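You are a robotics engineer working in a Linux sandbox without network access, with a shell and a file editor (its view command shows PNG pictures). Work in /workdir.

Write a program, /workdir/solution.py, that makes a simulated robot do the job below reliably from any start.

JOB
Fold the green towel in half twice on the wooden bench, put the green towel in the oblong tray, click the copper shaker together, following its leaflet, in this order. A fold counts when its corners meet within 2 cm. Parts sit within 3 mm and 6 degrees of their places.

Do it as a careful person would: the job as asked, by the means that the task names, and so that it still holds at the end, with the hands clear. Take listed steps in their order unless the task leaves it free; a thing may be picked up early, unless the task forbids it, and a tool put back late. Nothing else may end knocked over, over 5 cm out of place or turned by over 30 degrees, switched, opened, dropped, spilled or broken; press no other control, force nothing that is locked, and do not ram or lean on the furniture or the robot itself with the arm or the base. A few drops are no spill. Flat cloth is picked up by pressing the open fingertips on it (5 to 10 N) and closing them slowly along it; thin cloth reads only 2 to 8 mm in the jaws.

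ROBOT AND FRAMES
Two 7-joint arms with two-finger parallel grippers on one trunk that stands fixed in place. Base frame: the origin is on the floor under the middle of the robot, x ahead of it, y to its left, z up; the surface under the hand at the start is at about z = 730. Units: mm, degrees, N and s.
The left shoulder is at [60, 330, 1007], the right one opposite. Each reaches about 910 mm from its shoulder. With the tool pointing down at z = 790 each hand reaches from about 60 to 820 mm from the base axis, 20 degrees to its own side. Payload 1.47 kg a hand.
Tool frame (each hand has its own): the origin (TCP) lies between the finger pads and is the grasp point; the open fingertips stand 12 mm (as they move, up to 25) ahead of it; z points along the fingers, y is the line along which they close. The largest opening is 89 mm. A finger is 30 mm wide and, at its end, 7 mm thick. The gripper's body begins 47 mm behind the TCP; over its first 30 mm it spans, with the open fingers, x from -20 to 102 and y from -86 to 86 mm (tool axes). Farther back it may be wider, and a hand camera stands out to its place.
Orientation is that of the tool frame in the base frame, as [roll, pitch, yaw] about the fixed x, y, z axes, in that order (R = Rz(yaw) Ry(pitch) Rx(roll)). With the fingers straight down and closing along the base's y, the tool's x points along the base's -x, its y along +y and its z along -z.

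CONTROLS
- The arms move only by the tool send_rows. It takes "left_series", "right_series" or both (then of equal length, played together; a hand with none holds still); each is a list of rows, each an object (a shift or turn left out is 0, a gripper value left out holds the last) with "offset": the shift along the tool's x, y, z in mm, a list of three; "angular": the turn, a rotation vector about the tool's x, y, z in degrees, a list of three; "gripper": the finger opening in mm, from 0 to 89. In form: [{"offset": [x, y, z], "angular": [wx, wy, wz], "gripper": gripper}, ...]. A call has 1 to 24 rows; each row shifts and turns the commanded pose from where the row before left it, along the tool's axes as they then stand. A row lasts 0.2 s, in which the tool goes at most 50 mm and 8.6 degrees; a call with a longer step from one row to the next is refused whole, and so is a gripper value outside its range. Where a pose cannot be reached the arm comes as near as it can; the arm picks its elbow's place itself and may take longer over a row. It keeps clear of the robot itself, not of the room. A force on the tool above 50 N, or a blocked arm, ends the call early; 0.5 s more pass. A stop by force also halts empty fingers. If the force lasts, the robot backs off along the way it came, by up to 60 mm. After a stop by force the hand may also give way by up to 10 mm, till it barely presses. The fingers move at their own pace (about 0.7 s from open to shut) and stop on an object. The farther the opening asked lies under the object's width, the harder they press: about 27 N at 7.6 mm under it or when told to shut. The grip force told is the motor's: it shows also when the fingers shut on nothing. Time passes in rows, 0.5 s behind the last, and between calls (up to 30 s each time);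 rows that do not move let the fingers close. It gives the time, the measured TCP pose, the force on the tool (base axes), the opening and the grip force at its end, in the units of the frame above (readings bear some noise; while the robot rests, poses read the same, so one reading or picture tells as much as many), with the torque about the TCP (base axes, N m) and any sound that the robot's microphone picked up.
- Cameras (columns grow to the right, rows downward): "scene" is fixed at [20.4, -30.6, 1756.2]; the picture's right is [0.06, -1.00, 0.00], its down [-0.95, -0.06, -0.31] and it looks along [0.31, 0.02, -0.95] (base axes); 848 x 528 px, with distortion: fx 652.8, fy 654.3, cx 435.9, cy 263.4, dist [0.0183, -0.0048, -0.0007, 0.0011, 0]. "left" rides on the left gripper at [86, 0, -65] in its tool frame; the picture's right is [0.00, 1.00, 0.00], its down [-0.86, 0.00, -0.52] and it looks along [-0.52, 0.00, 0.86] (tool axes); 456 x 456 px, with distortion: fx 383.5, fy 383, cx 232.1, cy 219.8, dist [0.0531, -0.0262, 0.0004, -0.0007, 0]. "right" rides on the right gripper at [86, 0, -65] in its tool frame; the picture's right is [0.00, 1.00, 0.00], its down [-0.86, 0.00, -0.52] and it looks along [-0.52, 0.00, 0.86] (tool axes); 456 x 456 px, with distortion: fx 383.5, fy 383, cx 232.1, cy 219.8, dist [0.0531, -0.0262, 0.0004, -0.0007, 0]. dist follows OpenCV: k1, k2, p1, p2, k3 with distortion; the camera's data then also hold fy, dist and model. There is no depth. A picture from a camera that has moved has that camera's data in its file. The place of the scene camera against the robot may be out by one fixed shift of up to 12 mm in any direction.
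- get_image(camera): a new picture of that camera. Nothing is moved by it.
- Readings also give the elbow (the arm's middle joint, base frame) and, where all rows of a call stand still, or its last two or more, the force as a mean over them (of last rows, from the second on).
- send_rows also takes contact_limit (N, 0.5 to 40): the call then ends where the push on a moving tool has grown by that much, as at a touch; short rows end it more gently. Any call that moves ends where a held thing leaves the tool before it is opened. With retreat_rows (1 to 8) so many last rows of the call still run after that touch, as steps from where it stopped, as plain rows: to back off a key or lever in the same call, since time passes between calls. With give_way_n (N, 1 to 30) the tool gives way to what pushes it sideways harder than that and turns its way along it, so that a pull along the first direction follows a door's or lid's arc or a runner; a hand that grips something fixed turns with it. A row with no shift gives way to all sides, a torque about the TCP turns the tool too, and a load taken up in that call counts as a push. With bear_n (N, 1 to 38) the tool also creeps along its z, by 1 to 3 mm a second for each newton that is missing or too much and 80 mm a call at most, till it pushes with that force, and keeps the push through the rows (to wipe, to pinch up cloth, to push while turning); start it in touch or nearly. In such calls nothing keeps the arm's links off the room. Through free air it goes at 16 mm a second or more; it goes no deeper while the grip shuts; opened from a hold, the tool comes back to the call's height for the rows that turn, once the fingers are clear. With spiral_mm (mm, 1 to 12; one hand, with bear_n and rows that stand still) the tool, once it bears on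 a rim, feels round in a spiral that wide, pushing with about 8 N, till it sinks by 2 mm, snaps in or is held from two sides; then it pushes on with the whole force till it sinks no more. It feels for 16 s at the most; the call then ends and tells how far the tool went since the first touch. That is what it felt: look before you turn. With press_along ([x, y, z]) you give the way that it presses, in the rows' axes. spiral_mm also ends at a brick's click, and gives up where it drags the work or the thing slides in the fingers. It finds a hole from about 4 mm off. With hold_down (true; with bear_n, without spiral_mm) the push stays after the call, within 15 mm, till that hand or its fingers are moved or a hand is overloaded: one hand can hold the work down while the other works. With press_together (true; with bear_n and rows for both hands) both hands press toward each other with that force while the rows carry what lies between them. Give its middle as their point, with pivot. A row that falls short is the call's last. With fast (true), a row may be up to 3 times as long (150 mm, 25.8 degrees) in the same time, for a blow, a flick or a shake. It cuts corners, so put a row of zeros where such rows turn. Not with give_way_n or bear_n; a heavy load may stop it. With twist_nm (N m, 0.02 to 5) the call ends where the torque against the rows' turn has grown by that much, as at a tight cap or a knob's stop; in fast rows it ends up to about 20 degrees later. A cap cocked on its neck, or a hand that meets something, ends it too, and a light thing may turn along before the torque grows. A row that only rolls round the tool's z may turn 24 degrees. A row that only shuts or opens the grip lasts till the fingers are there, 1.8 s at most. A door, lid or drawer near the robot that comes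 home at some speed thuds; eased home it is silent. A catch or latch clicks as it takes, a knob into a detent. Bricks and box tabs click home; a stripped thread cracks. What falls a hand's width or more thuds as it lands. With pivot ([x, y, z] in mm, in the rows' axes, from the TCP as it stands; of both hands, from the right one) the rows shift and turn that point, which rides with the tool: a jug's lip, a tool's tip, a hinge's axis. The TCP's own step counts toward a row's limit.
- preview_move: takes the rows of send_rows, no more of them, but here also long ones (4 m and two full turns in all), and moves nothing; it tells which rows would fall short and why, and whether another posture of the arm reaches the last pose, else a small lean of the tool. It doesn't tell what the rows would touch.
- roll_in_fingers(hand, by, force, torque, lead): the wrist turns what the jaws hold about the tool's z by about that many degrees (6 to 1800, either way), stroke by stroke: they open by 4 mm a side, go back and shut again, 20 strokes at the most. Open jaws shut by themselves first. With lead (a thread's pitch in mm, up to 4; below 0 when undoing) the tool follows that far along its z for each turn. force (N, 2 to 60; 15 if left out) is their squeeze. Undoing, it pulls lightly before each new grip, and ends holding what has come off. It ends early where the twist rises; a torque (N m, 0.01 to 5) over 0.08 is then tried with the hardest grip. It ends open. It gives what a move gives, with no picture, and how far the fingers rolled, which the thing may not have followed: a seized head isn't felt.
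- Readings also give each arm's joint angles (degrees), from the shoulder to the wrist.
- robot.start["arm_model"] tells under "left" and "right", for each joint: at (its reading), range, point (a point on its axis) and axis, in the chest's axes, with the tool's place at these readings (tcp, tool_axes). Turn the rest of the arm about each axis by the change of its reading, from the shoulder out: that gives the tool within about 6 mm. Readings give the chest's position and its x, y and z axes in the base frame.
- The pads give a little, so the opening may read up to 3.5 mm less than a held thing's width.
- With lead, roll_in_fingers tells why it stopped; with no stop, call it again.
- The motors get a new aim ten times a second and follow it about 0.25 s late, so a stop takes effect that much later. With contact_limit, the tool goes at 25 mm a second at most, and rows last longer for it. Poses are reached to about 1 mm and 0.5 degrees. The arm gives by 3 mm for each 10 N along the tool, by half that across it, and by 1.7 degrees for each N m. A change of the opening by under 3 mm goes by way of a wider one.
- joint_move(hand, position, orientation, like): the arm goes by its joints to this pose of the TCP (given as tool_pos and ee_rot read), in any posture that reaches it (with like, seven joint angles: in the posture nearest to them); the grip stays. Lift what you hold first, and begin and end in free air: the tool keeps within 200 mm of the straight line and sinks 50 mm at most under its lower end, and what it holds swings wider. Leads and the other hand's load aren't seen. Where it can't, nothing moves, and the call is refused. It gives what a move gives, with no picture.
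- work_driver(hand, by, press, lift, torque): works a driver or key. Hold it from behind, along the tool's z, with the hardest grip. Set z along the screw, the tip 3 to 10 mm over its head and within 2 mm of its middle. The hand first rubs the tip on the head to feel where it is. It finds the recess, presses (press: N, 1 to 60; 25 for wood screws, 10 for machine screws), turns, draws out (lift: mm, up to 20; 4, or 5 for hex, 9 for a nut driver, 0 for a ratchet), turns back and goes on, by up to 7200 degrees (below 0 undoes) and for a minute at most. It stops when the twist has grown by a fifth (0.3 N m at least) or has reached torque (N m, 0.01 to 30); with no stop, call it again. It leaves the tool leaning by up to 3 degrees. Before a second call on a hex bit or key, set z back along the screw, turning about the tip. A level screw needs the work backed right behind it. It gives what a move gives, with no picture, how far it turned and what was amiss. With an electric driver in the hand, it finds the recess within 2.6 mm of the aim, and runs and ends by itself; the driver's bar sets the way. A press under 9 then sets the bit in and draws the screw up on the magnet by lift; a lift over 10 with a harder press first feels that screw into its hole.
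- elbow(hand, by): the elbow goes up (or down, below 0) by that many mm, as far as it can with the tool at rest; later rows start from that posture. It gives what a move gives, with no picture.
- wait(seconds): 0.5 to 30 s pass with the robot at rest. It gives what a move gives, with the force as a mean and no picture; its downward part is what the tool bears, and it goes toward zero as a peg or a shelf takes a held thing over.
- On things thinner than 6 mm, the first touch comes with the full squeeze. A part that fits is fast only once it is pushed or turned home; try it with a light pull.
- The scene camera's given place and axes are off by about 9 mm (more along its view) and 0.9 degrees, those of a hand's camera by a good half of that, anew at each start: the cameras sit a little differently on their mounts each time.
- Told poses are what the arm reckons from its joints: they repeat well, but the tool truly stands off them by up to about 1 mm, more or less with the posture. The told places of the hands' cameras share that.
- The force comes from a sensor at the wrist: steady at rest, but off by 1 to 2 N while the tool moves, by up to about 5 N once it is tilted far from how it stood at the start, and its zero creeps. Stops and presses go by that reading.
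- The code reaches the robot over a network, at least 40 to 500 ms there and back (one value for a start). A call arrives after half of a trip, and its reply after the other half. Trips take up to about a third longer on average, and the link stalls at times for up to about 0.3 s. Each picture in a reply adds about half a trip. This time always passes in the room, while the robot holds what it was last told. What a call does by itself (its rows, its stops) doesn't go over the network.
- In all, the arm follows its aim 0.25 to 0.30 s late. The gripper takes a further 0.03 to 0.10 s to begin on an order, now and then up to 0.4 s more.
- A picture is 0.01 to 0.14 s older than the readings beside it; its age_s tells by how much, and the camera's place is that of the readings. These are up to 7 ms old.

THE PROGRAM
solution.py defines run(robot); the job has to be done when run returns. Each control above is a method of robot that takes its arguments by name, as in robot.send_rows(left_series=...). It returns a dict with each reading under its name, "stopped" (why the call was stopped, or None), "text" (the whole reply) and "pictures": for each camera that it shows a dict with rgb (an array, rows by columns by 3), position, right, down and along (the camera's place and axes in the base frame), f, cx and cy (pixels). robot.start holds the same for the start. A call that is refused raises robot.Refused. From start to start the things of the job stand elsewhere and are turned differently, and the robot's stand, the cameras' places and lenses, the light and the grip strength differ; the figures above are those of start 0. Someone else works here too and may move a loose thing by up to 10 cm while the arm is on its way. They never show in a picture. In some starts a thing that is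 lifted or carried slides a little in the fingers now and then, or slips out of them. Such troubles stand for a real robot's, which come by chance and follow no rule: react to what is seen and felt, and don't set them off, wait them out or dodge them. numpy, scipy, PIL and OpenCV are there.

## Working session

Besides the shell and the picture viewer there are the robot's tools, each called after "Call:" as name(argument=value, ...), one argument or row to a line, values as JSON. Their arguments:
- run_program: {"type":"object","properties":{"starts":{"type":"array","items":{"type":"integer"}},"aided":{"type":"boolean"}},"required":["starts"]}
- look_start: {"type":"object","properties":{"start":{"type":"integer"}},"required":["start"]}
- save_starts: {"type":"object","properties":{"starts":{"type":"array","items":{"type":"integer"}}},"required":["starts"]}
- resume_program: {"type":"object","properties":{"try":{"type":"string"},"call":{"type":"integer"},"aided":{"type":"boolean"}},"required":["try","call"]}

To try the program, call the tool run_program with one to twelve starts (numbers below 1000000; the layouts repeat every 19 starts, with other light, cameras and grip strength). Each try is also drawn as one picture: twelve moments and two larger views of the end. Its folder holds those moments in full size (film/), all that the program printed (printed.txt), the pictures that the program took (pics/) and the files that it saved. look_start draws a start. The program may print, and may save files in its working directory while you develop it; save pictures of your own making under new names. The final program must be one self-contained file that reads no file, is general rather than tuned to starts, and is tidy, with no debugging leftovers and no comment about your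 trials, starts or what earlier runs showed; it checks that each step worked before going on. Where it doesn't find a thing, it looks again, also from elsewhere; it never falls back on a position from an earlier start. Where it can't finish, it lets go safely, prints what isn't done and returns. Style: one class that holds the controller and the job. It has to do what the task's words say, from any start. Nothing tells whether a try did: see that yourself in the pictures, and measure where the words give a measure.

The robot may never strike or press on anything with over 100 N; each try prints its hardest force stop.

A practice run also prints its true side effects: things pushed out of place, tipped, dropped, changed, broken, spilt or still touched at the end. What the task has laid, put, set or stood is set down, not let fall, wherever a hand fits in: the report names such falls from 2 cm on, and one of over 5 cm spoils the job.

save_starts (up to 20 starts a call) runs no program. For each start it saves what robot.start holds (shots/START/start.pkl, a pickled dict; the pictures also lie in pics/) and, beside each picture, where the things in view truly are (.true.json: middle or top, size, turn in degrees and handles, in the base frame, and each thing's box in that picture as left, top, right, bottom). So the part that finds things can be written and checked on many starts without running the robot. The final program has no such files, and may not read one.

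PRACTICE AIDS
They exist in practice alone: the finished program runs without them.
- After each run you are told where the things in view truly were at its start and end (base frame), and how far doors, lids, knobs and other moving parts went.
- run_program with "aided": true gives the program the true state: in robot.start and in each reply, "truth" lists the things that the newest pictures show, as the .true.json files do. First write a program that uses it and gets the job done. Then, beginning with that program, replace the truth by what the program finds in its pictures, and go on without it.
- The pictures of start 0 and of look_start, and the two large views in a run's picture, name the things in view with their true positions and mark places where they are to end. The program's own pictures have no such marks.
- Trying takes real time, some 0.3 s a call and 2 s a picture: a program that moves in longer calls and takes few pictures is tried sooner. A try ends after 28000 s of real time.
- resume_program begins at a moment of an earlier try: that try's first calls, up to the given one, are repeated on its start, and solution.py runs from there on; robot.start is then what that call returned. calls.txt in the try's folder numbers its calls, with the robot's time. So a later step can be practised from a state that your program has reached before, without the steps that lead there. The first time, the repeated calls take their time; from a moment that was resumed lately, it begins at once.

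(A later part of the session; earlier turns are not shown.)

```bash
cd /workdir/dev; wc -l *.py | tail -80; cat d_towel.py
```

```text
    40 e9.py
   262 e_shaker.py
   172 e_shaker_old.py
     5 ed.py
    15 ev.py
    68 f1.py
    22 f1a.py
    56 f2.py
    17 f2a.py
    25 f2b.py
    25 f2c.py
    17 f2d.py
    17 f2s.py
    57 f3.py
    11 f3s.py
     5 f4.py
    52 f5.py
    37 f_main.py
  1278 final_062.py
    31 g1.py
    12 g10.py
    13 g11.py
    29 g12.py
     9 g13.py
     5 g14.py
     5 g15.py
    13 g16.py
    16 g17.py
    10 g18.py
     9 g19.py
    16 g2.py
     5 g20.py
     7 g21.py
     8 g3.py
     5 g4.py
     4 g5.py
    18 g6.py
     7 g7.py
    11 g8.py
    11 g9.py
     9 g_run.py
    80 h_dev.py
    11 ids.py
     7 ids_gen.py
   236 lib0.py
    18 lint.py
     5 m1.py
    10 mkfinal.py
     2 ml.py
    12 mm.py
     6 mo.py
    36 mock.py
    14 mont.py
     6 obj.py
     6 off.py
    13 pc.py
    11 pp.py
    11 pv.py
    20 s2.py
     5 sq.py
    19 st.py
    18 t1.py
    12 t10.py
     8 t11.py
    11 t12.py
    11 t13.py
    15 t14.py
    14 t15.py
     8 t2.py
    15 t3.py
    14 t4.py
    10 t5.py
     8 t6.py
    14 t7.py
    15 t8.py
    14 t9.py
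    19 tr.py
   116 vis0.py
    54 x6.py
  6716 total

    # ------------------------------------------------------------ finding the towel and the tray

    def find_towel(self):
        """The towel's rough middle, from the scene camera or else from a hand's."""
        towel = see_towel(self.look("scene"), (550, 0), span=1400, scale=3.0)
        for hand in HANDS:
            if towel is None:
                spot = self.shoulder[hand] + [450.0, -SIDE[hand] * 130.0]
                towel = see_towel(make_view(self.view_from_above(hand, spot, 490)), spot, span=900, scale=2.0)
                self.park(hand)
        if towel is None:
            raise RuntimeError("the towel is not seen")
        return towel.middle

    def calibrate(self, hand, middle):
        """Find how the hand camera sits on its mount, from three views of the flat towel."""
        out = self.azimuth(hand, middle)
        for turn in (110, 90, 125):
            pictures = [self.view_from_above(hand, middle, 360, out + way * turn, 20.0) for way in (-1, 1)]
            mount = fit_mount([self.view_from_above(hand, middle - [60.0, 0.0], 490, 0.0, 5.0)] + pictures, middle)
            if mount is not None:
                self.mount[hand] = mount
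                return
        raise RuntimeError(f"the {hand} camera's views of the towel do not agree")

    def survey_towel(self, hand, middle, layers):
        """Measure the whole towel from above, aiming so far short of it that the fingers hide no corner."""
        height, short = {1: (490.0, 83.0), 2: (490.0, 40.0), 4: (340.0, 27.0)}[layers]
        for _ in range(4):
            view = make_view(self.view_from_above(hand, middle - [short, 0.0], height), self.mount[hand])
            towel = see_towel(view, middle, BENCH_Z + layers * LAYER)
            if towel and towel.whole and towel.middle[0] > middle[0] - 15 * layers:
                return towel
            middle, height = towel.middle if towel else self.find_towel(), min(height + 80, 520.0)
        raise RuntimeError("the towel is not seen whole")

    def find_tray(self, around):
        for shift in ((-30, 0), (60, 120), (60, -120), (-100, 250)):
            spot = np.asarray(around) + shift
            self.tray = see_tray(make_view(self.view_from_above("left", spot, 450), self.mount["left"]), spot)
            if self.tray:
                self.note_tray(self.tray)
                return self.tray
        raise RuntimeError("the tray is not seen")

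    def sight_corner(self, camera, guess, way):
        """The towel's corner that points along `way`, as that camera now sees it close to `guess`."""
        towel = see_towel(self.look(camera), guess, span=200)
        close = towel.outline[np.linalg.norm((towel.outline - guess) * [1, 3], axis=1) < 50] if towel else []
        return close[np.argmax(close @ way)] if len(close) else guess

    def stayed_behind(self, spot):
        """Whether the scene camera still sees cloth at this spot. From low on the left the lifted end hides it."""
        view = self.look("scene")
        hidden = view.position[1] - spot[1] > 0.7 * (view.position[2] - BENCH_Z)
        towel = None if hidden else see_towel(view, spot, span=200)
        DBG("rest", 999 if towel is None else np.linalg.norm(towel.outline - spot, axis=1).min())
        return towel is not None and np.linalg.norm(towel.outline - spot, axis=1).min() < 25

    # ------------------------------------------------------------ handling cloth

    def touch(self, poses, opening, force, floor=BENCH_Z):
        """Lower the fingertips onto the cloth at these poses and bear on it."""
        low = floor + tips(opening) + 9
        ready = self.move({hand: [(pose(p, low + above, p[3], p[4:]), opening) for above in (50, 12, 0)]
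                           for hand, p in poses.items()}, step=35)
        return ready and self.move({hand: [(self.where(hand), opening)] * 9 for hand in poses}, bear_n=force)

    def pinch(self, edges, depth, force, tilt, floor=BENCH_Z):
        """Gather `depth` of cloth from an edge into the jaws: one finger pins it, the other sweeps it in.

        `edges` gives for each hand the point on the edge, the way out from the towel and the heading.
        """
        opening = depth + 6.0
        back = depth - opening / 2 - tips(opening) * np.sin(np.radians(tilt))
        poses = {hand: pose(point - outward * back, 0, heading, lean(bearing(-outward), tilt))
                 for hand, (point, outward, heading) in edges.items()}
        if not self.touch(poses, opening, force, floor):
            return False
        widths = np.append(np.linspace(opening, 0, int(opening / 5) + 3)[1:], [0, 0])
        self.move({hand: [(shifted(self.where(hand), edges[hand][1] * (w - opening) / 2,
                                   0.8 * (tips(max(w, 19)) - tips(opening))), w)
                          for w in widths] for hand in edges}, bear_n=force)
        self.note(f"pinched w{[self.width(hand) for hand in edges]}")
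        return all(self.width(hand) > 1.0 for hand in edges)

    def peel(self, starts, ends, height, low, parts):
        """Peel the held edge back and carry it along these parts of an arch that ends `low` above the bench."""
        return self.move({hand: [(pose(start[:2] + (ends[hand] - start[:2]) * part,
                                       BENCH_Z + 6 + tips(0) + height * np.sin(np.pi * part) + (low - 6) * part,
                                       start[3]), 0.0) for part in parts] for hand, start in starts.items()}, step=25)

    def lay(self, ends, onward, low):
        """Lower the held edge to `low` at `ends` and let go, the trailing finger standing still."""
        down = {hand: pose(end, low + tips(0), self.where(hand)[3]) for hand, end in ends.items()}
        self.move({hand: [(p, 0.0)] for hand, p in down.items()}, step=8)
        self.note("down")
        self.move({hand: [(shifted(p, onward * opening / 2, up), opening)
                          for opening, up in ((11, 0), (22, 0), (33, 0), (44, 0), (44, 15), (44, 60))]
                   for hand, p in down.items()}, step=15)
        self.note("opened")

    def spread(self, strokes, length, floor=BENCH_Z):
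        """Smooth `length` of cloth out: one finger pins it, the other strokes lightly away from that one.

        `strokes` gives for each hand the stroke's end, its way and the heading.
        """
        tilt, force = 3.0, 6.0
        poses = {hand: pose(end - onward * length, 0, heading, lean(bearing(onward), tilt))
                 for hand, (end, onward, heading) in strokes.items()}
        if self.touch(poses, 4.0, force, floor):
            widths = np.append(np.linspace(4, length, int(length / 5))[1:], [length] * 2)
            self.move({hand: [(shifted(self.where(hand), strokes[hand][1] * (w - 4) / 2,
                                       tips(w) - tips(4) + np.radians(tilt) * (w - 4) / 2), w)
                              for w in widths] for hand in strokes}, bear_n=force)
        self.rise(strokes, 80)

    def slide(self, ways, turn=0.0, opening=70.0, force=5.0, floor=BENCH_Z):
        """Press the open fingers on the towel, slide it and then turn it; `ways` gives each hand's start and shift."""
        starts = {hand: start for hand, (start, _) in ways.items()}
        self.rise(starts, 140)
        if (all([self.swing(hand, pose(p, BENCH_Z + 180, p[3])) for hand, p in starts.items()])
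                and self.touch(starts, opening, force, floor + 5)):
            for turned in sorted({0.0, turn}, key=abs):
                self.move({hand: [(pose(p[:2] + shift, self.where(hand)[2], p[3] + turned), None)]
                           for hand, (p, shift) in ways.items()}, step=10, turn=7.6, bear_n=force)
        self.rise(starts)
        self.note(f"slid {[np.round(w[1]).tolist() for w in ways.values()]}".replace("[","(").replace("]",")"))

    def shift_corners(self, towel, end, left, right):
        """Bear on the wide towel close to its far (end 1) or near (-1) corners and shift these as given."""
        self.slide({hand: (pose(corner(towel, end, side) - 70 * (end * towel.ahead + side * towel.left), 0,
                                bearing(-side * towel.left)), shift)
                    for hand, side, shift in (("right", -1, right), ("left", 1, left))})

    # ------------------------------------------------------------ the towel's steps

    def draw_near(self, towel, bench_edge):
        """Slide the flat towel, if need be, so that its far edge is in reach and it is clear of leaflet and tray."""
        too_far = max(distance(corner(towel, 1, side) - 55 * side * towel.left, self.shoulder[hand]) - REACH
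                      for hand, side in SIDE.items())
        too_close = 50 - cKDTree(towel.outline).query(self.leaflet)[0].min(initial=1000.0)
        pull = max(min(max(too_far, too_close), towel.outline[:, 0].min() - bench_edge - 15), 0.0)
        gap = off_tray(self.tray, towel.outline).min()
        shift = -pull * towel.ahead - (17 - gap if gap < 8 else 0.0) * self.tray.left
        DBG("pull", too_far, too_close, gap, shift)
        if np.linalg.norm(shift) < 9:
            return towel
        self.shift_corners(towel, -1, shift, shift)
        self.park("left")
        return self.survey_towel("right", towel.middle + shift, 1)

    def pull_tray_off(self, towel, caught):
        """Hold the towel down close to where it is caught, pull the tray off it by the rim and set the tray back."""
        tray, heading = self.tray, bearing(self.tray.ahead)
        spots = [caught - inset * tray.left for inset in range(60, 380, 10)]
        spot = next((spot for spot in spots if distance(spot, self.shoulder["right"]) < REACH - 35), spots[-1])
        along = np.clip((caught - tray.middle) @ tray.ahead, -98.0, 98.0)
        rim = pose(tray.middle + along * tray.ahead + (TRAY_SIZE[1] / 2 - 2) * tray.left,
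                   TRAY_FLOOR_Z + 4 + tips(19), heading)
        self.swing("right", pose(spot, BENCH_Z + 180, heading))
        self.swing("left", shifted(rim, z=150))
        if (self.move({"left": [(shifted(rim, z=up), 44.0) for up in (60, 20, 0)] + [(rim, 0.0)] * 3}, step=25)
                and self.touch({"right": pose(spot, 0, heading)}, 0.0, 10.0)):
            self.move({"right": [(self.where("right"), None)] * 8}, bear_n=36, hold_down=True)
            hardest = 0.0
            for gone in range(8, 73, 4):
                moved = self.move({"left": [(shifted(rim, gone * tray.left), 0.0)]})
                pull = -tray.left @ self.state["left_force"][:2]
                hardest = max(hardest, pull)
                self.note(f"tug {gone} {pull:.1f} {self.state['right_force']}")
                if not moved or pull < hardest / 4 - 2 or pull > 40:
                    break
            self.move({"left": [(shifted(rim, min(gone, 22) * tray.left), 0.0)]}, step=8)
        self.grip(["left"], 44.0)
        self.rise(HANDS)

    def free_towel(self, towel):
        """Make sure that the towel's edge has not stayed caught at the tray; gives the towel as it then lies."""
        for _ in range(3):
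            gaps = off_tray(self.tray, towel.outline)
            DBG("free", gaps.min())
            if gaps.min() > 6:
                return towel
            self.pull_tray_off(towel, towel.outline[np.argmin(gaps)])
            self.note("freed")
            self.park("right")
            self.find_tray(self.tray.middle)
            self.park("left")
            towel = self.survey_towel("right", towel.middle, 1)
        raise RuntimeError("the towel does not come free of the tray")

    def flatten(self, towel):
        """Draw the far corners apart if the edge between them lies in wrinkles; gives the towel as it then lies."""
        for _ in range(2):
            slack = towel.sides[2] - distance(corner(towel, 1, 1), corner(towel, 1, -1))
            DBG("slack", slack)
            if slack > 10:
                self.shift_corners(towel, 1, np.zeros(2), -slack * towel.left)
                self.park("left")
                towel = self.survey_towel("right", towel.middle, 1)
        return towel

    def first_fold(self, towel, creased):
        """Bring the far edge onto the near one with both hands; gives the folded towel.

        A creased towel is held closer to its corners, which would else follow the crease.
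        """
        depth, usual = 38.0, 28 if creased else 55
        for inset, thinnest, thickest in ((usual, 2.0, 6.0), (usual - 7, 2.0, 6.0), (usual + 7, 1.0, 9.0)):
            edges = {hand: (edge_point(towel, corner(towel, 1, side) - side * inset * towel.left, towel.ahead),
                            towel.ahead, bearing(-side * towel.left)) for hand, side in (("right", -1), ("left", 1))}
            for hand, (point, _, heading) in edges.items():
                self.swing(hand, pose(point - 70 * towel.ahead, BENCH_Z + 250, heading))
            if self.pinch(edges, depth, 7.0, 0.0) and all(thinnest < self.width(hand) < thickest for hand in HANDS):
                break
            self.lay({hand: self.where(hand) for hand in HANDS}, towel.ahead, BENCH_Z + 8)
            self.rise(HANDS)
            self.park("left")
            towel = self.survey_towel("right", towel.middle, 1)
        else:
            raise RuntimeError("the towel's far edge does not come into the jaws")

        # The upper layer is laid a little long on the left: drooping over the lower one, it keeps that from creeping.
        near = {hand: corner(towel, -1, side) for hand, side in SIDE.items()}
        holds = {hand: (3 - side * inset) * towel.left
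                 + ((corner(towel, 1, side) - edges[hand][0]) @ towel.ahead + depth - 3 - 2.5 * side) * towel.ahead
                 for hand, side in SIDE.items()}
        self.peel({hand: self.where(hand) for hand in HANDS},
                  {hand: near[hand] + holds[hand] + 10 * towel.ahead for hand in HANDS}, 60, 50, ARCH)
        self.note("over")
        near = {hand: self.sight_corner(hand, near[hand], side * towel.left - towel.ahead)
                for hand, side in SIDE.items()}
        self.lay({hand: near[hand] + holds[hand] for hand in HANDS}, -towel.ahead, BENCH_Z + 16)
        self.spread({hand: (near[hand] - 40 * side * towel.left + 2 * towel.ahead, -towel.ahead, edges[hand][2])
                     for hand, side in SIDE.items()}, 80)
        self.note("FOLD1")
        self.rise(HANDS)
        self.park("right")
        strip = self.survey_towel("left", towel.middle - towel.sides[0] / 4 * towel.ahead, 2)
        DBG("sides", towel.sides, strip.sides)
        if np.abs(strip.sides * [2, 2, 1] - towel.sides).max() > FOLD_SLACK:
            raise RuntimeError("the corners of the first fold do not meet")
        return strip

    def make_room(self, towel, bench_edge):
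        """Slide the once folded towel, if need be, so that it is on the bench with room for a hand at both ends."""
        hold = pose(corner(towel, -1, -1) + 66 * towel.ahead + 17 * towel.left, BENCH_Z + tips(46),
                    bearing(towel.ahead))
        points, outline = self.obstacles(PARTS[0]), cKDTree(towel.outline)

        def merit(shift):
            gaps = [10, room(shifted(hold, shift), 48, points)]
            gaps += [outline.query(self.places[part.name] - shift)[0] - part.size / 2 + 4
                     for part in PARTS if part.name in self.places]
            from_tray = off_tray(self.tray, towel.outline + shift).min()
            from_edge = towel.outline[:, 0].min() + shift[0] - bench_edge
            return 3 * min(gaps) + min(4 * from_tray, from_tray, 16) + min(from_edge, 3) - np.linalg.norm(shift) / 5

        best = max((np.array([x, y], float) for x in range(0, 91, 10) for y in range(-30, 51, 5)), key=merit)
        DBG("room", best, merit(best), merit(np.zeros(2)))
        if merit(best) < merit(np.zeros(2)) + 4:
            return towel
        self.park("left")
        self.shift_corners(towel, -1, best, best)
        self.park("right")
        return self.survey_towel("left", towel.middle + best, 2)

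    def second_fold(self, towel):
        """Bring the right end onto the left one; gives the folded towel."""
        hand = min(HANDS, key=lambda h: distance(corner(towel, -1, -SIDE[h]), self.shoulder[h]))
        if hand == "right":
            self.park("left")
            towel = self.survey_towel(hand, towel.middle, 2)
        sides = towel.sides
        for retries, (depth, lane, tilt, thickest) in enumerate(END_PINCHES):
            right, heading = -towel.left, bearing(towel.ahead)
            near, free = corner(towel, -1, 1), corner(towel, -1, -1)
            point = edge_point(towel, free + lane * towel.ahead, right)
            self.swing(hand, pose(point - 20 * right, BENCH_Z + 200, heading))
            held = self.pinch({hand: (point, right, heading)}, depth, 8.0, tilt) and 2.8 < self.width(hand) < thickest
            # A thick pleat unrolls short and a creased one long; the drag into the tray will draw the upper half ahead.
            end = (edge_point(towel, near + 22 * towel.ahead, towel.left)
                   + (depth - 4.5 - self.width(hand) + 3 * min(retries, 1)) * right
                   + (lane - 26 + np.clip(sides[0] - sides[1], -5, 5)) * towel.ahead)
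            arch = ({hand: self.where(hand)}, {hand: end + 20 * right}, 95, 40)
            if held:
                tip = self.sight_corner("scene", free, right - towel.ahead)
                self.peel(*arch, ARCH[:4])
                self.note("lifted")
                if not self.stayed_behind(tip):
                    break
            self.lay(arch[0], right, BENCH_Z + 10)
            towel = self.survey_towel(hand, towel.middle, 2)
        else:
            raise RuntimeError("the two layers of the towel's end do not come into the jaws")

        self.peel(*arch, ARCH[4:])
        self.lay({hand: end}, towel.left, BENCH_Z + 22)
        for along in (lane, 25, 125):
            self.spread({hand: (near + along * towel.ahead + 6 * right, towel.left, heading)}, 84, BENCH_Z + 5)
        self.note("FOLD2")
        self.park("right")
        folded = self.survey_towel("left", towel.middle + sides[2] / 4 * towel.left, 4)
        DBG("sides", sides * [1, 1, 0.5], folded.sides)
        if np.abs(folded.sides * [1, 1, 2] - sides).max() > FOLD_SLACK:
            raise RuntimeError("the corners of the second fold do not meet")
        return folded

    def lay_in_tray(self, towel):
        """Turn the towel's long fold toward the tray and draw it in over the rim by that fold; gives the towel."""
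        tray = self.find_tray(self.tray.middle)
        place = tray.middle - 290 * tray.left
        turn = 90 + bearing(tray.ahead) - bearing(towel.ahead)
        out = self.azimuth("left", (place + towel.middle) / 2)
        self.slide({"left": (pose(towel.middle, 0, out - turn / 2), place - towel.middle)}, turn)
        towel = self.survey_towel("left", place, 4)
        if towel.sides[0] < towel.sides[2]:
            raise RuntimeError("the towel has not turned to fit the tray")
        # A deep pinch toward the open end keeps the layers together.
        for depth, lane in ((68, -29), (74, -35), (74, -15), (62, -27)):
            point = edge_point(towel, towel.middle + lane * towel.ahead, towel.left)
            width = (point - edge_point(towel, point, -towel.left)) @ towel.left
            floor = TRAY_FLOOR_Z if off_tray(tray, point) < 0 else BENCH_Z
            self.swing("left", pose(point - 40 * towel.left, BENCH_Z + 170, bearing(towel.ahead)))
            held = self.pinch({"left": (point, towel.left, bearing(towel.ahead))}, depth, 10.0, 2.0, floor)
            # The hand turns against the skewed pull.
            heading = bearing(tray.ahead) - 0.67 * lane
            lifted = pose(self.where("left"), BENCH_Z + 54 + tips(0), heading)
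            end = lifted[:2]
            held = held and self.move({"left": [(lifted, 0.0)]}, step=10)
            self.note(f"lifted w{self.width('left')}"); self.look("left")
            if held and self.width("left") > 3.8:
                end, floor = tray.middle + lane * tray.ahead + (width / 2 - depth + 18) * tray.left, TRAY_FLOOR_Z
                self.move({"left": [(shifted(lifted, end - 30 * tray.left - lifted[:2]), 0.0)]}, step=10)
            self.lay({"left": end}, tray.left, floor + 17)
            self.note("TRAY")
            towel = self.survey_towel("left", end - 30 * tray.left, 4)
            tray = self.find_tray(tray.middle)
            DBG("inside", off_tray(tray, towel.outline).max(), towel.sides)
            if off_tray(tray, towel.outline).max() < 12:
                return towel
        raise RuntimeError("the towel does not lie inside the tray")

    def even_up(self, towel, flat):
        """Stroke the upper layers back over the lowest one, if the rim has held that back, till the corners meet."""
        for allowed in (18.0, 19.0, 20.0, np.inf):
            top, way = see_top_corner(towel, flat, TRAY_FLOOR_Z + 5 * LAYER)
            DBG("short", way)
            if np.linalg.norm(way) < allowed or -way @ towel.left < 9:
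                break
            start = pose(top + 52 * towel.ahead + 28 * towel.left, 0, bearing(towel.left))
            shift = 0.9 * (way @ towel.left + 4) * towel.left
            self.slide({"left": (start, shift)}, opening=10.0, force=4.0, floor=TRAY_FLOOR_Z)
            self.note("EVEN")
            towel = self.survey_towel("left", towel.middle, 4)
        if np.linalg.norm(way) > FOLD_SLACK:
            raise RuntimeError("the towel's corners no longer meet")
```

```bash
cd /workdir/dev; cat c_ctrl.py; cat f_main.py g_run.py; cat mkfinal.py; cat bd.sh; cat m1.py
```

```text
class Job:
    """The controller of both arms and the steps of the job."""

    def __init__(self, robot):
        self.robot = robot
        self.state = robot.start
        self.arm_model = robot.start["arm_model"]
        self.chest = np.array(robot.start["chest position"], float)
        self.shoulder = {hand: self.chest[:2] + self.arm_model[hand]["point"][0][:2] for hand in HANDS}
        self.mount = {camera: np.zeros(6) for camera in ("scene",) + HANDS}
        self.tray = None
        self.places = {}
        self.leaflet = np.zeros((0, 2))
        self.snaps = 0
        self.left_to_do = ["folding the towel twice", "putting it in the tray", "clicking the shaker together"]

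    # ------------------------------------------------------------ controller

    def call(self, control, **arguments):
        reply = getattr(self.robot, control)(**arguments)
        if "left_tool_pos" in reply:
            self.state = reply
        self.snaps += any(line.startswith("heard") and "snap" in line for line in reply["text"].splitlines())
        return reply

    def picture(self, camera):
        return self.call("get_image", camera=camera)["pictures"][camera]

    def look(self, camera):
        return make_view(self.picture(camera), self.mount[camera])

    def width(self, hand):
        return self.state[hand + "_grip_width"]

    def azimuth(self, hand, xy):
        return bearing(np.asarray(xy[:2]) - self.shoulder[hand])

    def unwound(self, hand, p):
        """The pose with its heading counted so that turning to it never crosses the wrist's end stop."""
        out = self.azimuth(hand, p)
        return pose(p, p[2], out + wrap(p[3] - out), p[4:])

    def where(self, hand):
        turn = Rotation.from_euler("xyz", self.state[hand + "_ee_rot"], degrees=True)
        tilt = Rotation.align_vectors([turn.as_matrix()[:, 2]], [[0.0, 0.0, -1.0]])[0]
        place = self.state[hand + "_tool_pos"]
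        heading = bearing((tilt.inv() * turn).as_matrix()[:, 0])
        return self.unwound(hand, pose(place, place[2], heading, tilt.as_rotvec(degrees=True)))

    def move(self, paths, step=45.0, turn=7.0, **options):
        """Take each hand through its list of (pose, opening), in step; False if that was cut short."""
        at = {hand: self.where(hand) for hand in paths}
        rows = {hand: [] for hand in paths}
        for points in zip(*paths.values()):
            goal = {hand: self.unwound(hand, p) for hand, (p, _) in zip(paths, points)}
            ways = [goal[hand] - at[hand] for hand in paths]
            count = 1 + int(max(max(np.linalg.norm(way[:3]) / step, np.linalg.norm(way[3:]) / turn) for way in ways))
            for hand, (_, opening) in zip(paths, points):
                stations = np.linspace(at[hand], goal[hand], count + 1)
                for a, b in zip(stations, stations[1:]):
                    row = {"offset": (axes(a).T @ (b - a)[:3]).tolist(),
                           "angular": Rotation.from_matrix(axes(a).T @ axes(b)).as_rotvec(degrees=True).tolist()}
                    if opening is not None:
                        row["gripper"] = float(opening)
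                    rows[hand].append(row)
            at = goal
        for first in range(0, max(map(len, rows.values())), 24):
            series = {hand + "_series": rows[hand][first:first + 24] for hand in rows}
            reply = self.call("send_rows", **series, **options)
            if reply["stopped"] or "out of reach" in reply["text"]:
                return False
        return True

    def posture(self, hand, p):
        """Joint angles that reach the pose with the elbow up, and by how much they miss it."""
        model = self.arm_model[hand]
        p = self.unwound(hand, p)
        out, wanted, sign = self.azimuth(hand, p), axes(p), np.sign(model["axis"][0][2])

        def miss(angles):
            tcp, frame = np.array(model["tcp"], float), np.array(model["tool_axes"], float).T
            for k in reversed(range(7)):
                turn = Rotation.from_rotvec(unit(model["axis"][k]) * (angles[k] - model["at"][k]), degrees=True)
                tcp, frame = model["point"][k] + turn.apply(tcp - model["point"][k]), turn.as_matrix() @ frame
            return np.r_[self.chest + tcp - p[:3], 200 * (frame - wanted).ravel(), 0.05 * angles[2]]

        low, high = np.array(model["range"]).T
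        guess = np.clip([sign * out, 0.0, 0.0, 100.0, 0.0, 70.0, -sign * (p[3] - out)], low + 1, high - 1)
        fit = least_squares(miss, guess, bounds=(low, high), max_nfev=30)
        return fit.x, float(np.linalg.norm(fit.fun[:-1]))

    def swing(self, hand, *choices):
        """Go through free air to the first of these poses that the arm can take; False if there is none."""
        for p in choices:
            angles, miss = self.posture(hand, p)
            if miss > 5.0:
                continue
            try:
                reply = self.call("joint_move", hand=hand, position=p[:3].tolist(), like=angles.tolist(),
                                  orientation=Rotation.from_matrix(axes(p)).as_euler("xyz", degrees=True).tolist())
            except self.robot.Refused:
                if self.move({hand: [(p, None)]}):
                    return True
            else:
                if not reply["stopped"]:
                    return True
        return False

    def rise(self, hands, height=220.0):
        """Lift these hands straight up to that height above the bench."""
        for _ in range(2):
            low = {hand: self.where(hand) for hand in hands if self.where(hand)[2] < BENCH_Z + height - 8}
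            if low:
                self.move({hand: [(pose(p, BENCH_Z + height, p[3], p[4:]), None)] for hand, p in low.items()})

    def grip(self, hands, opening):
        if any(abs(self.width(hand) - opening) > 3 for hand in hands):
            self.move({hand: [(self.where(hand), opening)] * 3 for hand in hands})

    def park(self, hand):
        self.rise([hand])
        place = pose(self.shoulder[hand] + [240.0, SIDE[hand] * 140.0], BENCH_Z + 320, 0.0)
        if np.abs(self.where(hand) - place).max() > 10:
            self.swing(hand, place)

    def view_from_above(self, hand, target, height, heading=0.0, slant=3.0):
        """Aim the hand camera at `target`, from another side if the arm cannot do it from this one."""
        self.rise([hand])
        self.grip([hand], OPEN)
        out = self.azimuth(hand, target)
        self.swing(hand, view_pose(target, height, heading, slant),
                   *(view_pose(target, height, out, other) for other in (0.0, 15.0, -15.0, -30.0)))
        return self.picture(hand)


    # ------------------------------------------------------------ the job

    def do(self):
        self.rise(HANDS, 330)
        self.park("right")
        self.park("left")
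        middle = self.find_towel()
        self.calibrate("left", middle)
        self.find_tray(middle + [0.0, 330.0])
        self.park("left")
        self.calibrate("right", middle)
        beside = middle - [0.0, 345.0]
        self.find_parts(PARTS[0], beside)
        towel = self.survey_towel("right", middle, 1)
        bench_edge = see_bench_edge(towel)
        towel = self.draw_near(towel, bench_edge)
        freed = self.free_towel(towel)
        flat = self.flatten(freed)
        strip = self.first_fold(flat, creased=freed is not towel)
        towel = self.second_fold(self.make_room(strip, bench_edge))
        self.left_to_do.pop(0)
        self.even_up(self.lay_in_tray(towel), flat)
        self.left_to_do.pop(0)
        if self.V.get("shaker", 1): self.build_shaker(beside, middle)
        self.left_to_do.pop(0)

    def stand_clear(self):
        """Let go of whatever is held, close above where it rests, and take both hands away."""
        for hand in HANDS:
            if self.state[hand + "_grasp_force"] > 2:
                here = self.where(hand)
                self.move({hand: [(pose(here, BENCH_Z + 8 + tips(self.width(hand)), here[3]), None)]},
                          step=5, contact_limit=4.0)
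                self.grip([hand], min(self.width(hand) + 18, OPEN))
        for hand in HANDS:
            self.park(hand)


def run(robot):
    job = Job(robot)
    try:
        job.do()
    except (RuntimeError, robot.Refused) as trouble:
        print(f"Stopped, as {trouble}. Not done: {', '.join(job.left_to_do)}.")
    job.stand_clear()
import re
s=''.join(open(f).read() for f in 'a_geom.py b_vision.py b3_corner.py b2_parts.py c_ctrl.py d_towel.py e_shaker.py f_main.py g_run.py'.split())
s=s.replace(' + self.bias(part)','').replace('if self.V.get("shaker", 1): ','')
s=''.join(l for l in s.splitlines(True) if not re.match(r'\s*(DBG\(|self\.note\(|self\.note_tray\(|self\.pt\(|way = self\.drop\()',l))
s=re.sub(r'\n{4,}','\n\n\n',s)
assert not re.search(r'DBG|self\.V\b|note|self\.pt|truth|bias',s)
open('/workdir/solution.py','w').write(s); compile(s,'s','exec')
for i,l in enumerate(s.split('\n'),1):
    if len(l)>120 or l!=l.rstrip(): print('LONG',i,len(l),l.strip()[:70])
print(s.count('\n'),'lines')
#!/bin/bash
cd /workdir/dev; (cat a_geom.py b_vision.py b2_parts.py b3_corner.py c_ctrl.py d_towel.py e_shaker.py f_main.py ids_gen.py armgen.py h_dev.py; echo "VAR=$2"; cat $1) > ../solution.py; python3 -m py_compile ../solution.py
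python3 lint.py ../solution.py
def run(robot):
    s=Dev(robot); s.V={**VAR.get('all',{}),**VAR.get(s.k,{})}; print(s.k,s.V)
    try: s.do(); print('ALL OK')
    except (RuntimeError,robot.Refused) as e: print('FAIL',e)
    s.stand_clear()
```

```bash
cd /workdir/dev; cat a_geom.py b_vision.py b3_corner.py
```

```text
"""Fold the towel twice, lay it in the tray and click the shaker together.

Lengths are in mm and angles in degrees, in the robot's base frame. A pose is the vector
[x, y, z, heading, tilt x, tilt y]: the heading is the way the hand camera stands out, and the
tilt is a rotation vector that leans the fingers away from straight down.
"""
from collections import namedtuple
from types import SimpleNamespace

import cv2
import numpy as np
from scipy.optimize import least_squares
from scipy.spatial import cKDTree
from scipy.spatial.transform import Rotation

HANDS = ("left", "right")
SIDE = {"left": 1, "right": -1}
OTHER = {"left": "right", "right": "left"}
BENCH_Z = 730.0
LAYER = 1.5
CLOTH_Z = BENCH_Z + LAYER
REACH = 718.0
OPEN = 89.0
CLEAR = 185.0
CAMERA_PLACE = np.array([86.0, 0.0, -65.0])
CAMERA_SLANT = 31.2
HAND_BOXES = [[(-22, -86, -120), (22, 86, -42)], [(0, -32, -110), (104, 32, -47)], [(-46, -46, -300), (46, 46, -80)]]
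RAISE = 72.0
MOUNT_SPREAD = np.array([5.0, 5.0, 8.0, 0.5, 0.5, 0.5])
FOLD_SLACK = 26.0
ARCH = np.linspace(0.0, 1.0, 16)
# The pinches tried in turn on the end of the once folded towel: depth, lane, tilt, greatest thickness in the jaws.
END_PINCHES = ((43, 66, 0.5, 9.3), (43, 72, 0.5, 9.3), (40, 60, 0.5, 14), (47, 66, 2.0, 14))
TRAY_SIZE = np.array([268.0, 203.0])
TRAY_CORNER = 14.0
TRAY_FLOOR_Z = BENCH_Z + 4.0
TRAY_RIM_Z = BENCH_Z + 20.0

# The shaker's parts in the leaflet's order. rings: radius and height of the circles that make the outline;
# lip: those of its sharpest edge, across which the colour `mix` rises outward; seat: the foot's height in
# the finished shaker; hold: how far above the foot the fingertips end; rests: the tilts at which it can lie
# with another outline than upright; marked: whether its top has dark marks, if only they tell it from its foot.
Part = namedtuple("Part", "name colour size rings lip mix seat hold snaps rests marked", defaults=(False, (), None))
PARTS = (
    Part("boot", "black", 58, rings=[(29, 0), (29, 18)], lip=[(29, 0), (29, 18)], mix=(1, 1, 1),
         seat=0.0, hold=4.0),
    Part("tin", "copper", 58, rings=[(22.5, 0), (29, 88)], lip=[(27.5, 88)], mix=(1, 0, 0),
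         seat=4.0, hold=60.0, rests=(86, 180)),
    Part("strainer", "pale", 58, rings=[(25, 0), (29, 13.5)], lip=[(29, 13)], mix=(1, 0, -1),
         seat=80.0, hold=7.0, marked=True),
    Part("dome", "copper", 63, rings=[(31.5, 0), (31, 12), (25, 25), (14, 43)], lip=[(11.5, 43)], mix=(1, 0, -1),
         seat=81.5, hold=2.5, snaps=True, rests=(118, 180)),
    Part("cap", "copper", 34, rings=[(17, 0), (16.5, 19)], lip=[(17, 0), (16.5, 18)], mix=(0, 1, 1),
         seat=113.0, hold=5.0, snaps=True, rests=(91,), marked=False),
)


# ---------------------------------------------------------------- geometry

def wrap(angle, period=360.0):
    return (angle + period / 2) % period - period / 2


def bearing(v):
    return float(np.degrees(np.arctan2(v[1], v[0])))


def direction(angle):
    return np.array([np.cos(np.radians(angle)), np.sin(np.radians(angle))])


def across(v):
    return np.array([-v[1], v[0]])


def unit(v):
    return np.asarray(v, float) / np.linalg.norm(v)


def distance(a, b):
    return float(np.hypot(a[0] - b[0], a[1] - b[1]))


def pose(xy, z, heading, tilt=(0.0, 0.0)):
    return np.array([xy[0], xy[1], z, heading, tilt[0], tilt[1]], float)


def shifted(p, xy=(0.0, 0.0), z=0.0):
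    return p + np.array([xy[0], xy[1], z, 0.0, 0.0, 0.0])


def lean(toward, angle):
    """The tilt that points the fingers by `angle` toward the bearing `toward`."""
    return -across(direction(toward)) * angle


def axes(p):
    upright = Rotation.from_euler("xz", [180.0, p[3]], degrees=True)
    return (Rotation.from_rotvec([p[4], p[5], 0.0], degrees=True) * upright).as_matrix()


def tips(opening):
    """How far the fingertips stand ahead of the TCP; they swing forward as the jaws shut."""
    return float(np.sqrt(55.0 ** 2 - (opening / 2 - 9.5) ** 2) - 30.0)


def view_pose(target, height, heading, slant=0.0):
    """The pose from which the hand camera, `height` above the bench, looks at `target`."""
    p = pose((0, 0), 0, heading, lean(heading, CAMERA_SLANT - slant))
    camera = np.append(target[:2] + direction(heading) * height * np.tan(np.radians(slant)), BENCH_Z + height)
    p[:3] = camera - axes(p) @ CAMERA_PLACE
    return p


def circle(count):
    return direction(np.arange(count) * 360.0 / count).T


def room(p, opening, points):
    """The least distance of these points from the hand at this pose; below 0 inside it."""
    boxes = np.array([[(-15, -opening / 2 - 14, -40), (15, opening / 2 + 14, tips(opening))]] + HAND_BOXES)
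    local = ((points - p[:3]) @ axes(p))[:, None]
    return float(np.maximum(boxes[:, 0] - local, local - boxes[:, 1]).max(-1).min(initial=1000.0))

# ---------------------------------------------------------------- cameras

def make_view(picture, mount=np.zeros(6)):
    """A picture with its camera model; `mount` corrects the camera's place and turn."""
    told = Rotation.from_matrix(np.array([picture[k] for k in ("right", "down", "along")], float).T)
    return SimpleNamespace(
        rgb=np.ascontiguousarray(picture["rgb"]),
        matrix=np.array([[picture["f"], 0, picture["cx"]],
                         [0, picture.get("fy", picture["f"]), picture["cy"]], [0, 0, 1.0]]),
        dist=np.array(picture.get("dist", np.zeros(5)), float),
        position=np.array(picture["position"], float) + told.apply(mount[:3]),
        frame=(told * Rotation.from_rotvec(mount[3:], degrees=True)).as_matrix())


def at_height(xy, z):
    xy = np.asarray(xy, float)
    return np.concatenate([xy, np.full(xy.shape[:-1] + (1,), float(z))], -1)


def project(view, points):
    local = (points - view.position) @ view.frame
    depth = np.maximum(local[..., 2], 1.0)
    x, y = np.clip(local[..., 0] / depth, -1.3, 1.3), np.clip(local[..., 1] / depth, -1.3, 1.3)
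    k1, k2, p1, p2, k3 = view.dist
    r2 = x * x + y * y
    gain = 1 + r2 * (k1 + r2 * (k2 + r2 * k3))
    u = x * gain + 2 * p1 * x * y + p2 * (r2 + 2 * x * x)
    v = y * gain + 2 * p2 * x * y + p1 * (r2 + 2 * y * y)
    return np.stack([u, v], -1) * np.diag(view.matrix)[:2] + view.matrix[:2, 2]


def in_view(view, pixels):
    return ((pixels > 4) & (pixels < np.array(view.rgb.shape[1::-1]) - 5)).all(-1)


def on_plane(view, pixels, z):
    flat = cv2.undistortPoints(np.asarray(pixels, float).reshape(-1, 1, 2), view.matrix, view.dist)[:, 0]
    rays = at_height(flat, 1.0) @ view.frame.T
    return view.position[:2] + rays[:, :2] * ((z - view.position[2]) / rays[:, 2])[:, None]


def sample(view, points, image=None):
    pixels = project(view, points).astype(np.float32)
    return cv2.remap(view.rgb if image is None else image, pixels, None, cv2.INTER_LINEAR)


def plan_grid(origin, size, z, scale=1.0):
    """The points of a plan view at height z: x along the columns, y along the rows."""
    x, y = np.meshgrid(origin[0] + np.arange(0, size[0], scale), origin[1] + np.arange(0, size[1], scale))
    return at_height(np.dstack([x, y]), z)


def disc(radius):
    return cv2.getStructuringElement(cv2.MORPH_ELLIPSE, (2 * radius + 1, 2 * radius + 1))


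def chroma(rgb, blur=1.0):
    """Log ratios of red to green and of green to blue, and the log brightness."""
    log = np.log(cv2.GaussianBlur(rgb.astype(np.float32), (0, 0), blur) + 6.0)
    return log[..., 0] - log[..., 1], log[..., 1] - log[..., 2], log.mean(-1)


def largest_blob(mask):
    outlines = cv2.findContours(mask.astype(np.uint8), cv2.RETR_EXTERNAL, cv2.CHAIN_APPROX_NONE)[0]
    blob = np.zeros(mask.shape, np.uint8)
    if outlines:
        cv2.drawContours(blob, [max(outlines, key=cv2.contourArea)], -1, 1, -1)
    return blob


def peak(three):
    """Where the parabola through three samples has its top, from the middle one."""
    a, b, c = three
    return float(0.5 * (a - c) / min(a - 2 * b + c, -1e-9))


def rough_mount(pictures, middle):
    """The mount correction under which the towel's outline is the same in all pictures."""
    outlines = []
    for view in map(make_view, pictures):
        towel = see_towel(view, middle)
        if towel is None:
            return np.zeros(6)
        pixels = project(view, at_height(towel.outline, CLOTH_Z))
        outlines.append(pixels[in_view(view, pixels)])

    def strays(m):
        lines = [on_plane(make_view(picture, m), pixels, CLOTH_Z) for picture, pixels in zip(pictures, outlines)]
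        return np.append(cKDTree(lines[0]).query(np.concatenate(lines[1:])[::8])[0], 2 * m / MOUNT_SPREAD)

    return least_squares(strays, np.zeros(6), loss="cauchy", f_scale=3.0, x_scale=MOUNT_SPREAD, max_nfev=40).x


def fit_mount(pictures, middle):
    """The mount correction under which the towel's checks fall on the same places in all pictures."""
    origin, size, half = np.asarray(middle) - 300.0, 600, 16
    grid = plan_grid(origin, (size, size), CLOTH_Z)
    mount = rough_mount(pictures, middle)
    for search in (12, 5):
        views = [make_view(picture, mount) for picture in pictures]
        plans = [sample(view, grid) for view in views]
        insides = [cv2.erode(towel_mask(plan), disc(half + 3)) for plan in plans]
        greys = [cv2.GaussianBlur(plan[..., 0].astype(np.float32), (0, 0), 1.0) for plan in plans]
        marks = cv2.goodFeaturesToTrack(greys[0], 80, 0.1, 25, mask=insides[0], blockSize=15)
        if marks is None:
            return None
        pairs, wide = [], half + search
        for k in range(1, len(views)):
            found = []
            for u, v in marks[:, 0].astype(int):
                if not insides[k][v, u] or min(u, v) < wide or max(u, v) >= size - wide:
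                    continue
                score = cv2.matchTemplate(greys[k][v - wide:v + wide + 1, u - wide:u + wide + 1],
                                          greys[0][v - half:v + half + 1, u - half:u + half + 1],
                                          cv2.TM_CCOEFF_NORMED)
                _, best, _, (i, j) = cv2.minMaxLoc(score)
                if best > 0.8 and 0 < min(i, j) and max(i, j) < 2 * search:
                    found.append([[u, v], [u + i - search + peak(score[j, i - 1:i + 2]),
                                           v + j - search + peak(score[j - 1:j + 2, i])]])
            if len(found) < 6:
                return None
            points = at_height(origin + np.array(found), CLOTH_Z)
            pairs.append((pictures[k], project(views[0], points[:, 0]), project(views[k], points[:, 1])))

        def misfit(m):
            first = make_view(pictures[0], m)
            gaps = [on_plane(first, a, CLOTH_Z) - on_plane(make_view(picture, m), b, CLOTH_Z)
                    for picture, a, b in pairs]
            return np.append(np.concatenate(gaps), m / MOUNT_SPREAD)

        mount = least_squares(misfit, mount, loss="soft_l1").x
    return mount if np.median(np.abs(misfit(mount))) < 1.0 else None


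# ---------------------------------------------------------------- seeing the towel and the tray

def towel_mask(plan, scale=1.0):
    red, yellow, light = chroma(plan, 0.8)
    green = cv2.morphologyEx(((red < -0.2) & (yellow > 0.08)).astype(np.uint8), cv2.MORPH_OPEN, disc(1))
    reach = max(2, round(7 / scale))
    body = largest_blob(cv2.morphologyEx(green, cv2.MORPH_CLOSE, disc(reach)))
    near = cv2.dilate(body, disc(reach))
    around = (cv2.dilate(near, disc(2 * reach)) > near) & (yellow > 0.15)
    if not around.any():
        return body
    wood, cloth = np.median(red[around]), np.median(red[(green & body) > 0])
    dyed = (red < (wood + cloth) / 2 + 0.05) & (yellow > 0.05)
    stripe = (red < wood - 0.13) & (yellow > 0.05) & (light > np.median(light[body > 0]))
    mask = cv2.morphologyEx(((dyed | stripe) & (near > 0)).astype(np.uint8) | body, cv2.MORPH_CLOSE, disc(2))
    return largest_blob(cv2.morphologyEx(mask, cv2.MORPH_OPEN, disc(2)))


def see_towel(view, middle, z=CLOTH_Z, span=640, scale=1.0):
    """The towel's outline and axes around `middle`, or None. `sides`: the lengths of the left, right and near side."""
    origin = np.asarray(middle[:2], float) - span / 2
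    mask = towel_mask(sample(view, plan_grid(origin, (span, span), z, scale)), scale)
    if mask.mean() < 1 / 150:
        return None
    outline = cv2.findContours(mask, cv2.RETR_EXTERNAL, cv2.CHAIN_APPROX_NONE)[0][0][:, 0] * scale + origin
    centre, _, turn = cv2.minAreaRect(outline.astype(np.float32))
    towel = SimpleNamespace(
        view=view, outline=outline, middle=np.array(centre), ahead=direction(wrap(turn, 90)),
        whole=bool(in_view(view, project(view, at_height(outline, z))).all()))
    towel.left = across(towel.ahead)
    towel.left = unit(sum(side * corner(towel, end, side) for end in (1, -1) for side in (1, -1)))
    towel.ahead = -across(towel.left)
    towel.sides = np.array([distance(corner(towel, 1, side), corner(towel, -1, side)) for side in (1, -1)]
                           + [distance(corner(towel, -1, 1), corner(towel, -1, -1))])
    return towel


def corner(towel, end, side):
    """The far (end 1) or near (-1), left (side 1) or right (-1) corner of the outline."""
    return towel.outline[np.argmax(towel.outline @ (end * towel.ahead + side * towel.left))]


def edge_point(towel, point, outward):
    """`point` moved along `outward` onto the towel's edge, as wide as a finger sees it."""
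    along, aside = (towel.outline - point) @ outward, (towel.outline - point) @ across(outward)
    lanes = [along[np.abs(aside - lane) < 1.5] for lane in range(-15, 16, 3)]
    reaches = [lane.max() for lane in lanes if len(lane)]
    return point + outward * np.percentile(reaches or [0.0], 75)



def weave(view, origin, first, second, size, z):
    """A plan of the towel's pattern, free of shading, that runs from `origin` along two directions."""
    steps = plan_grid((0, 0), size, 0.0)
    points = origin + steps[..., :1] * first + steps[..., 1:2] * second
    return chroma(sample(view, at_height(points, z)), 1.3)[0]


def see_top_corner(towel, flat, z):
    """The folded towel's uppermost corner, and the way from it out to the near and right edges of the lower layers.

    That corner is known by the pattern that it showed on the `flat` towel, and is sought within one repeat of it.
    """
    pattern = weave(flat.view, corner(flat, -1, -1) + 4 * (flat.left + flat.ahead), flat.left, flat.ahead,
                    (88, 44), CLOTH_Z)
    close = towel.outline[np.linalg.norm(towel.outline - corner(towel, -1, -1), axis=1) < 25]
    tip, matches = sum(way * (close @ way).min() for way in (towel.ahead, towel.left)), [(0.45, np.zeros(2))]
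    for turn in range(-24, 25, 2):
        ahead = direction(bearing(towel.ahead) + turn)
        seen = weave(towel.view, tip - 3 * (ahead + across(ahead)), ahead, across(ahead), (126, 78), z)
        _, score, _, (u, v) = cv2.minMaxLoc(cv2.matchTemplate(seen, pattern, cv2.TM_CCOEFF_NORMED))
        matches.append((score - v / 200, (7 - u) * ahead + (7 - v) * across(ahead)))
    DBG("match", max(m[0] for m in matches))
    way = max(matches, key=lambda match: match[0])[1]
    return tip - way, way
```

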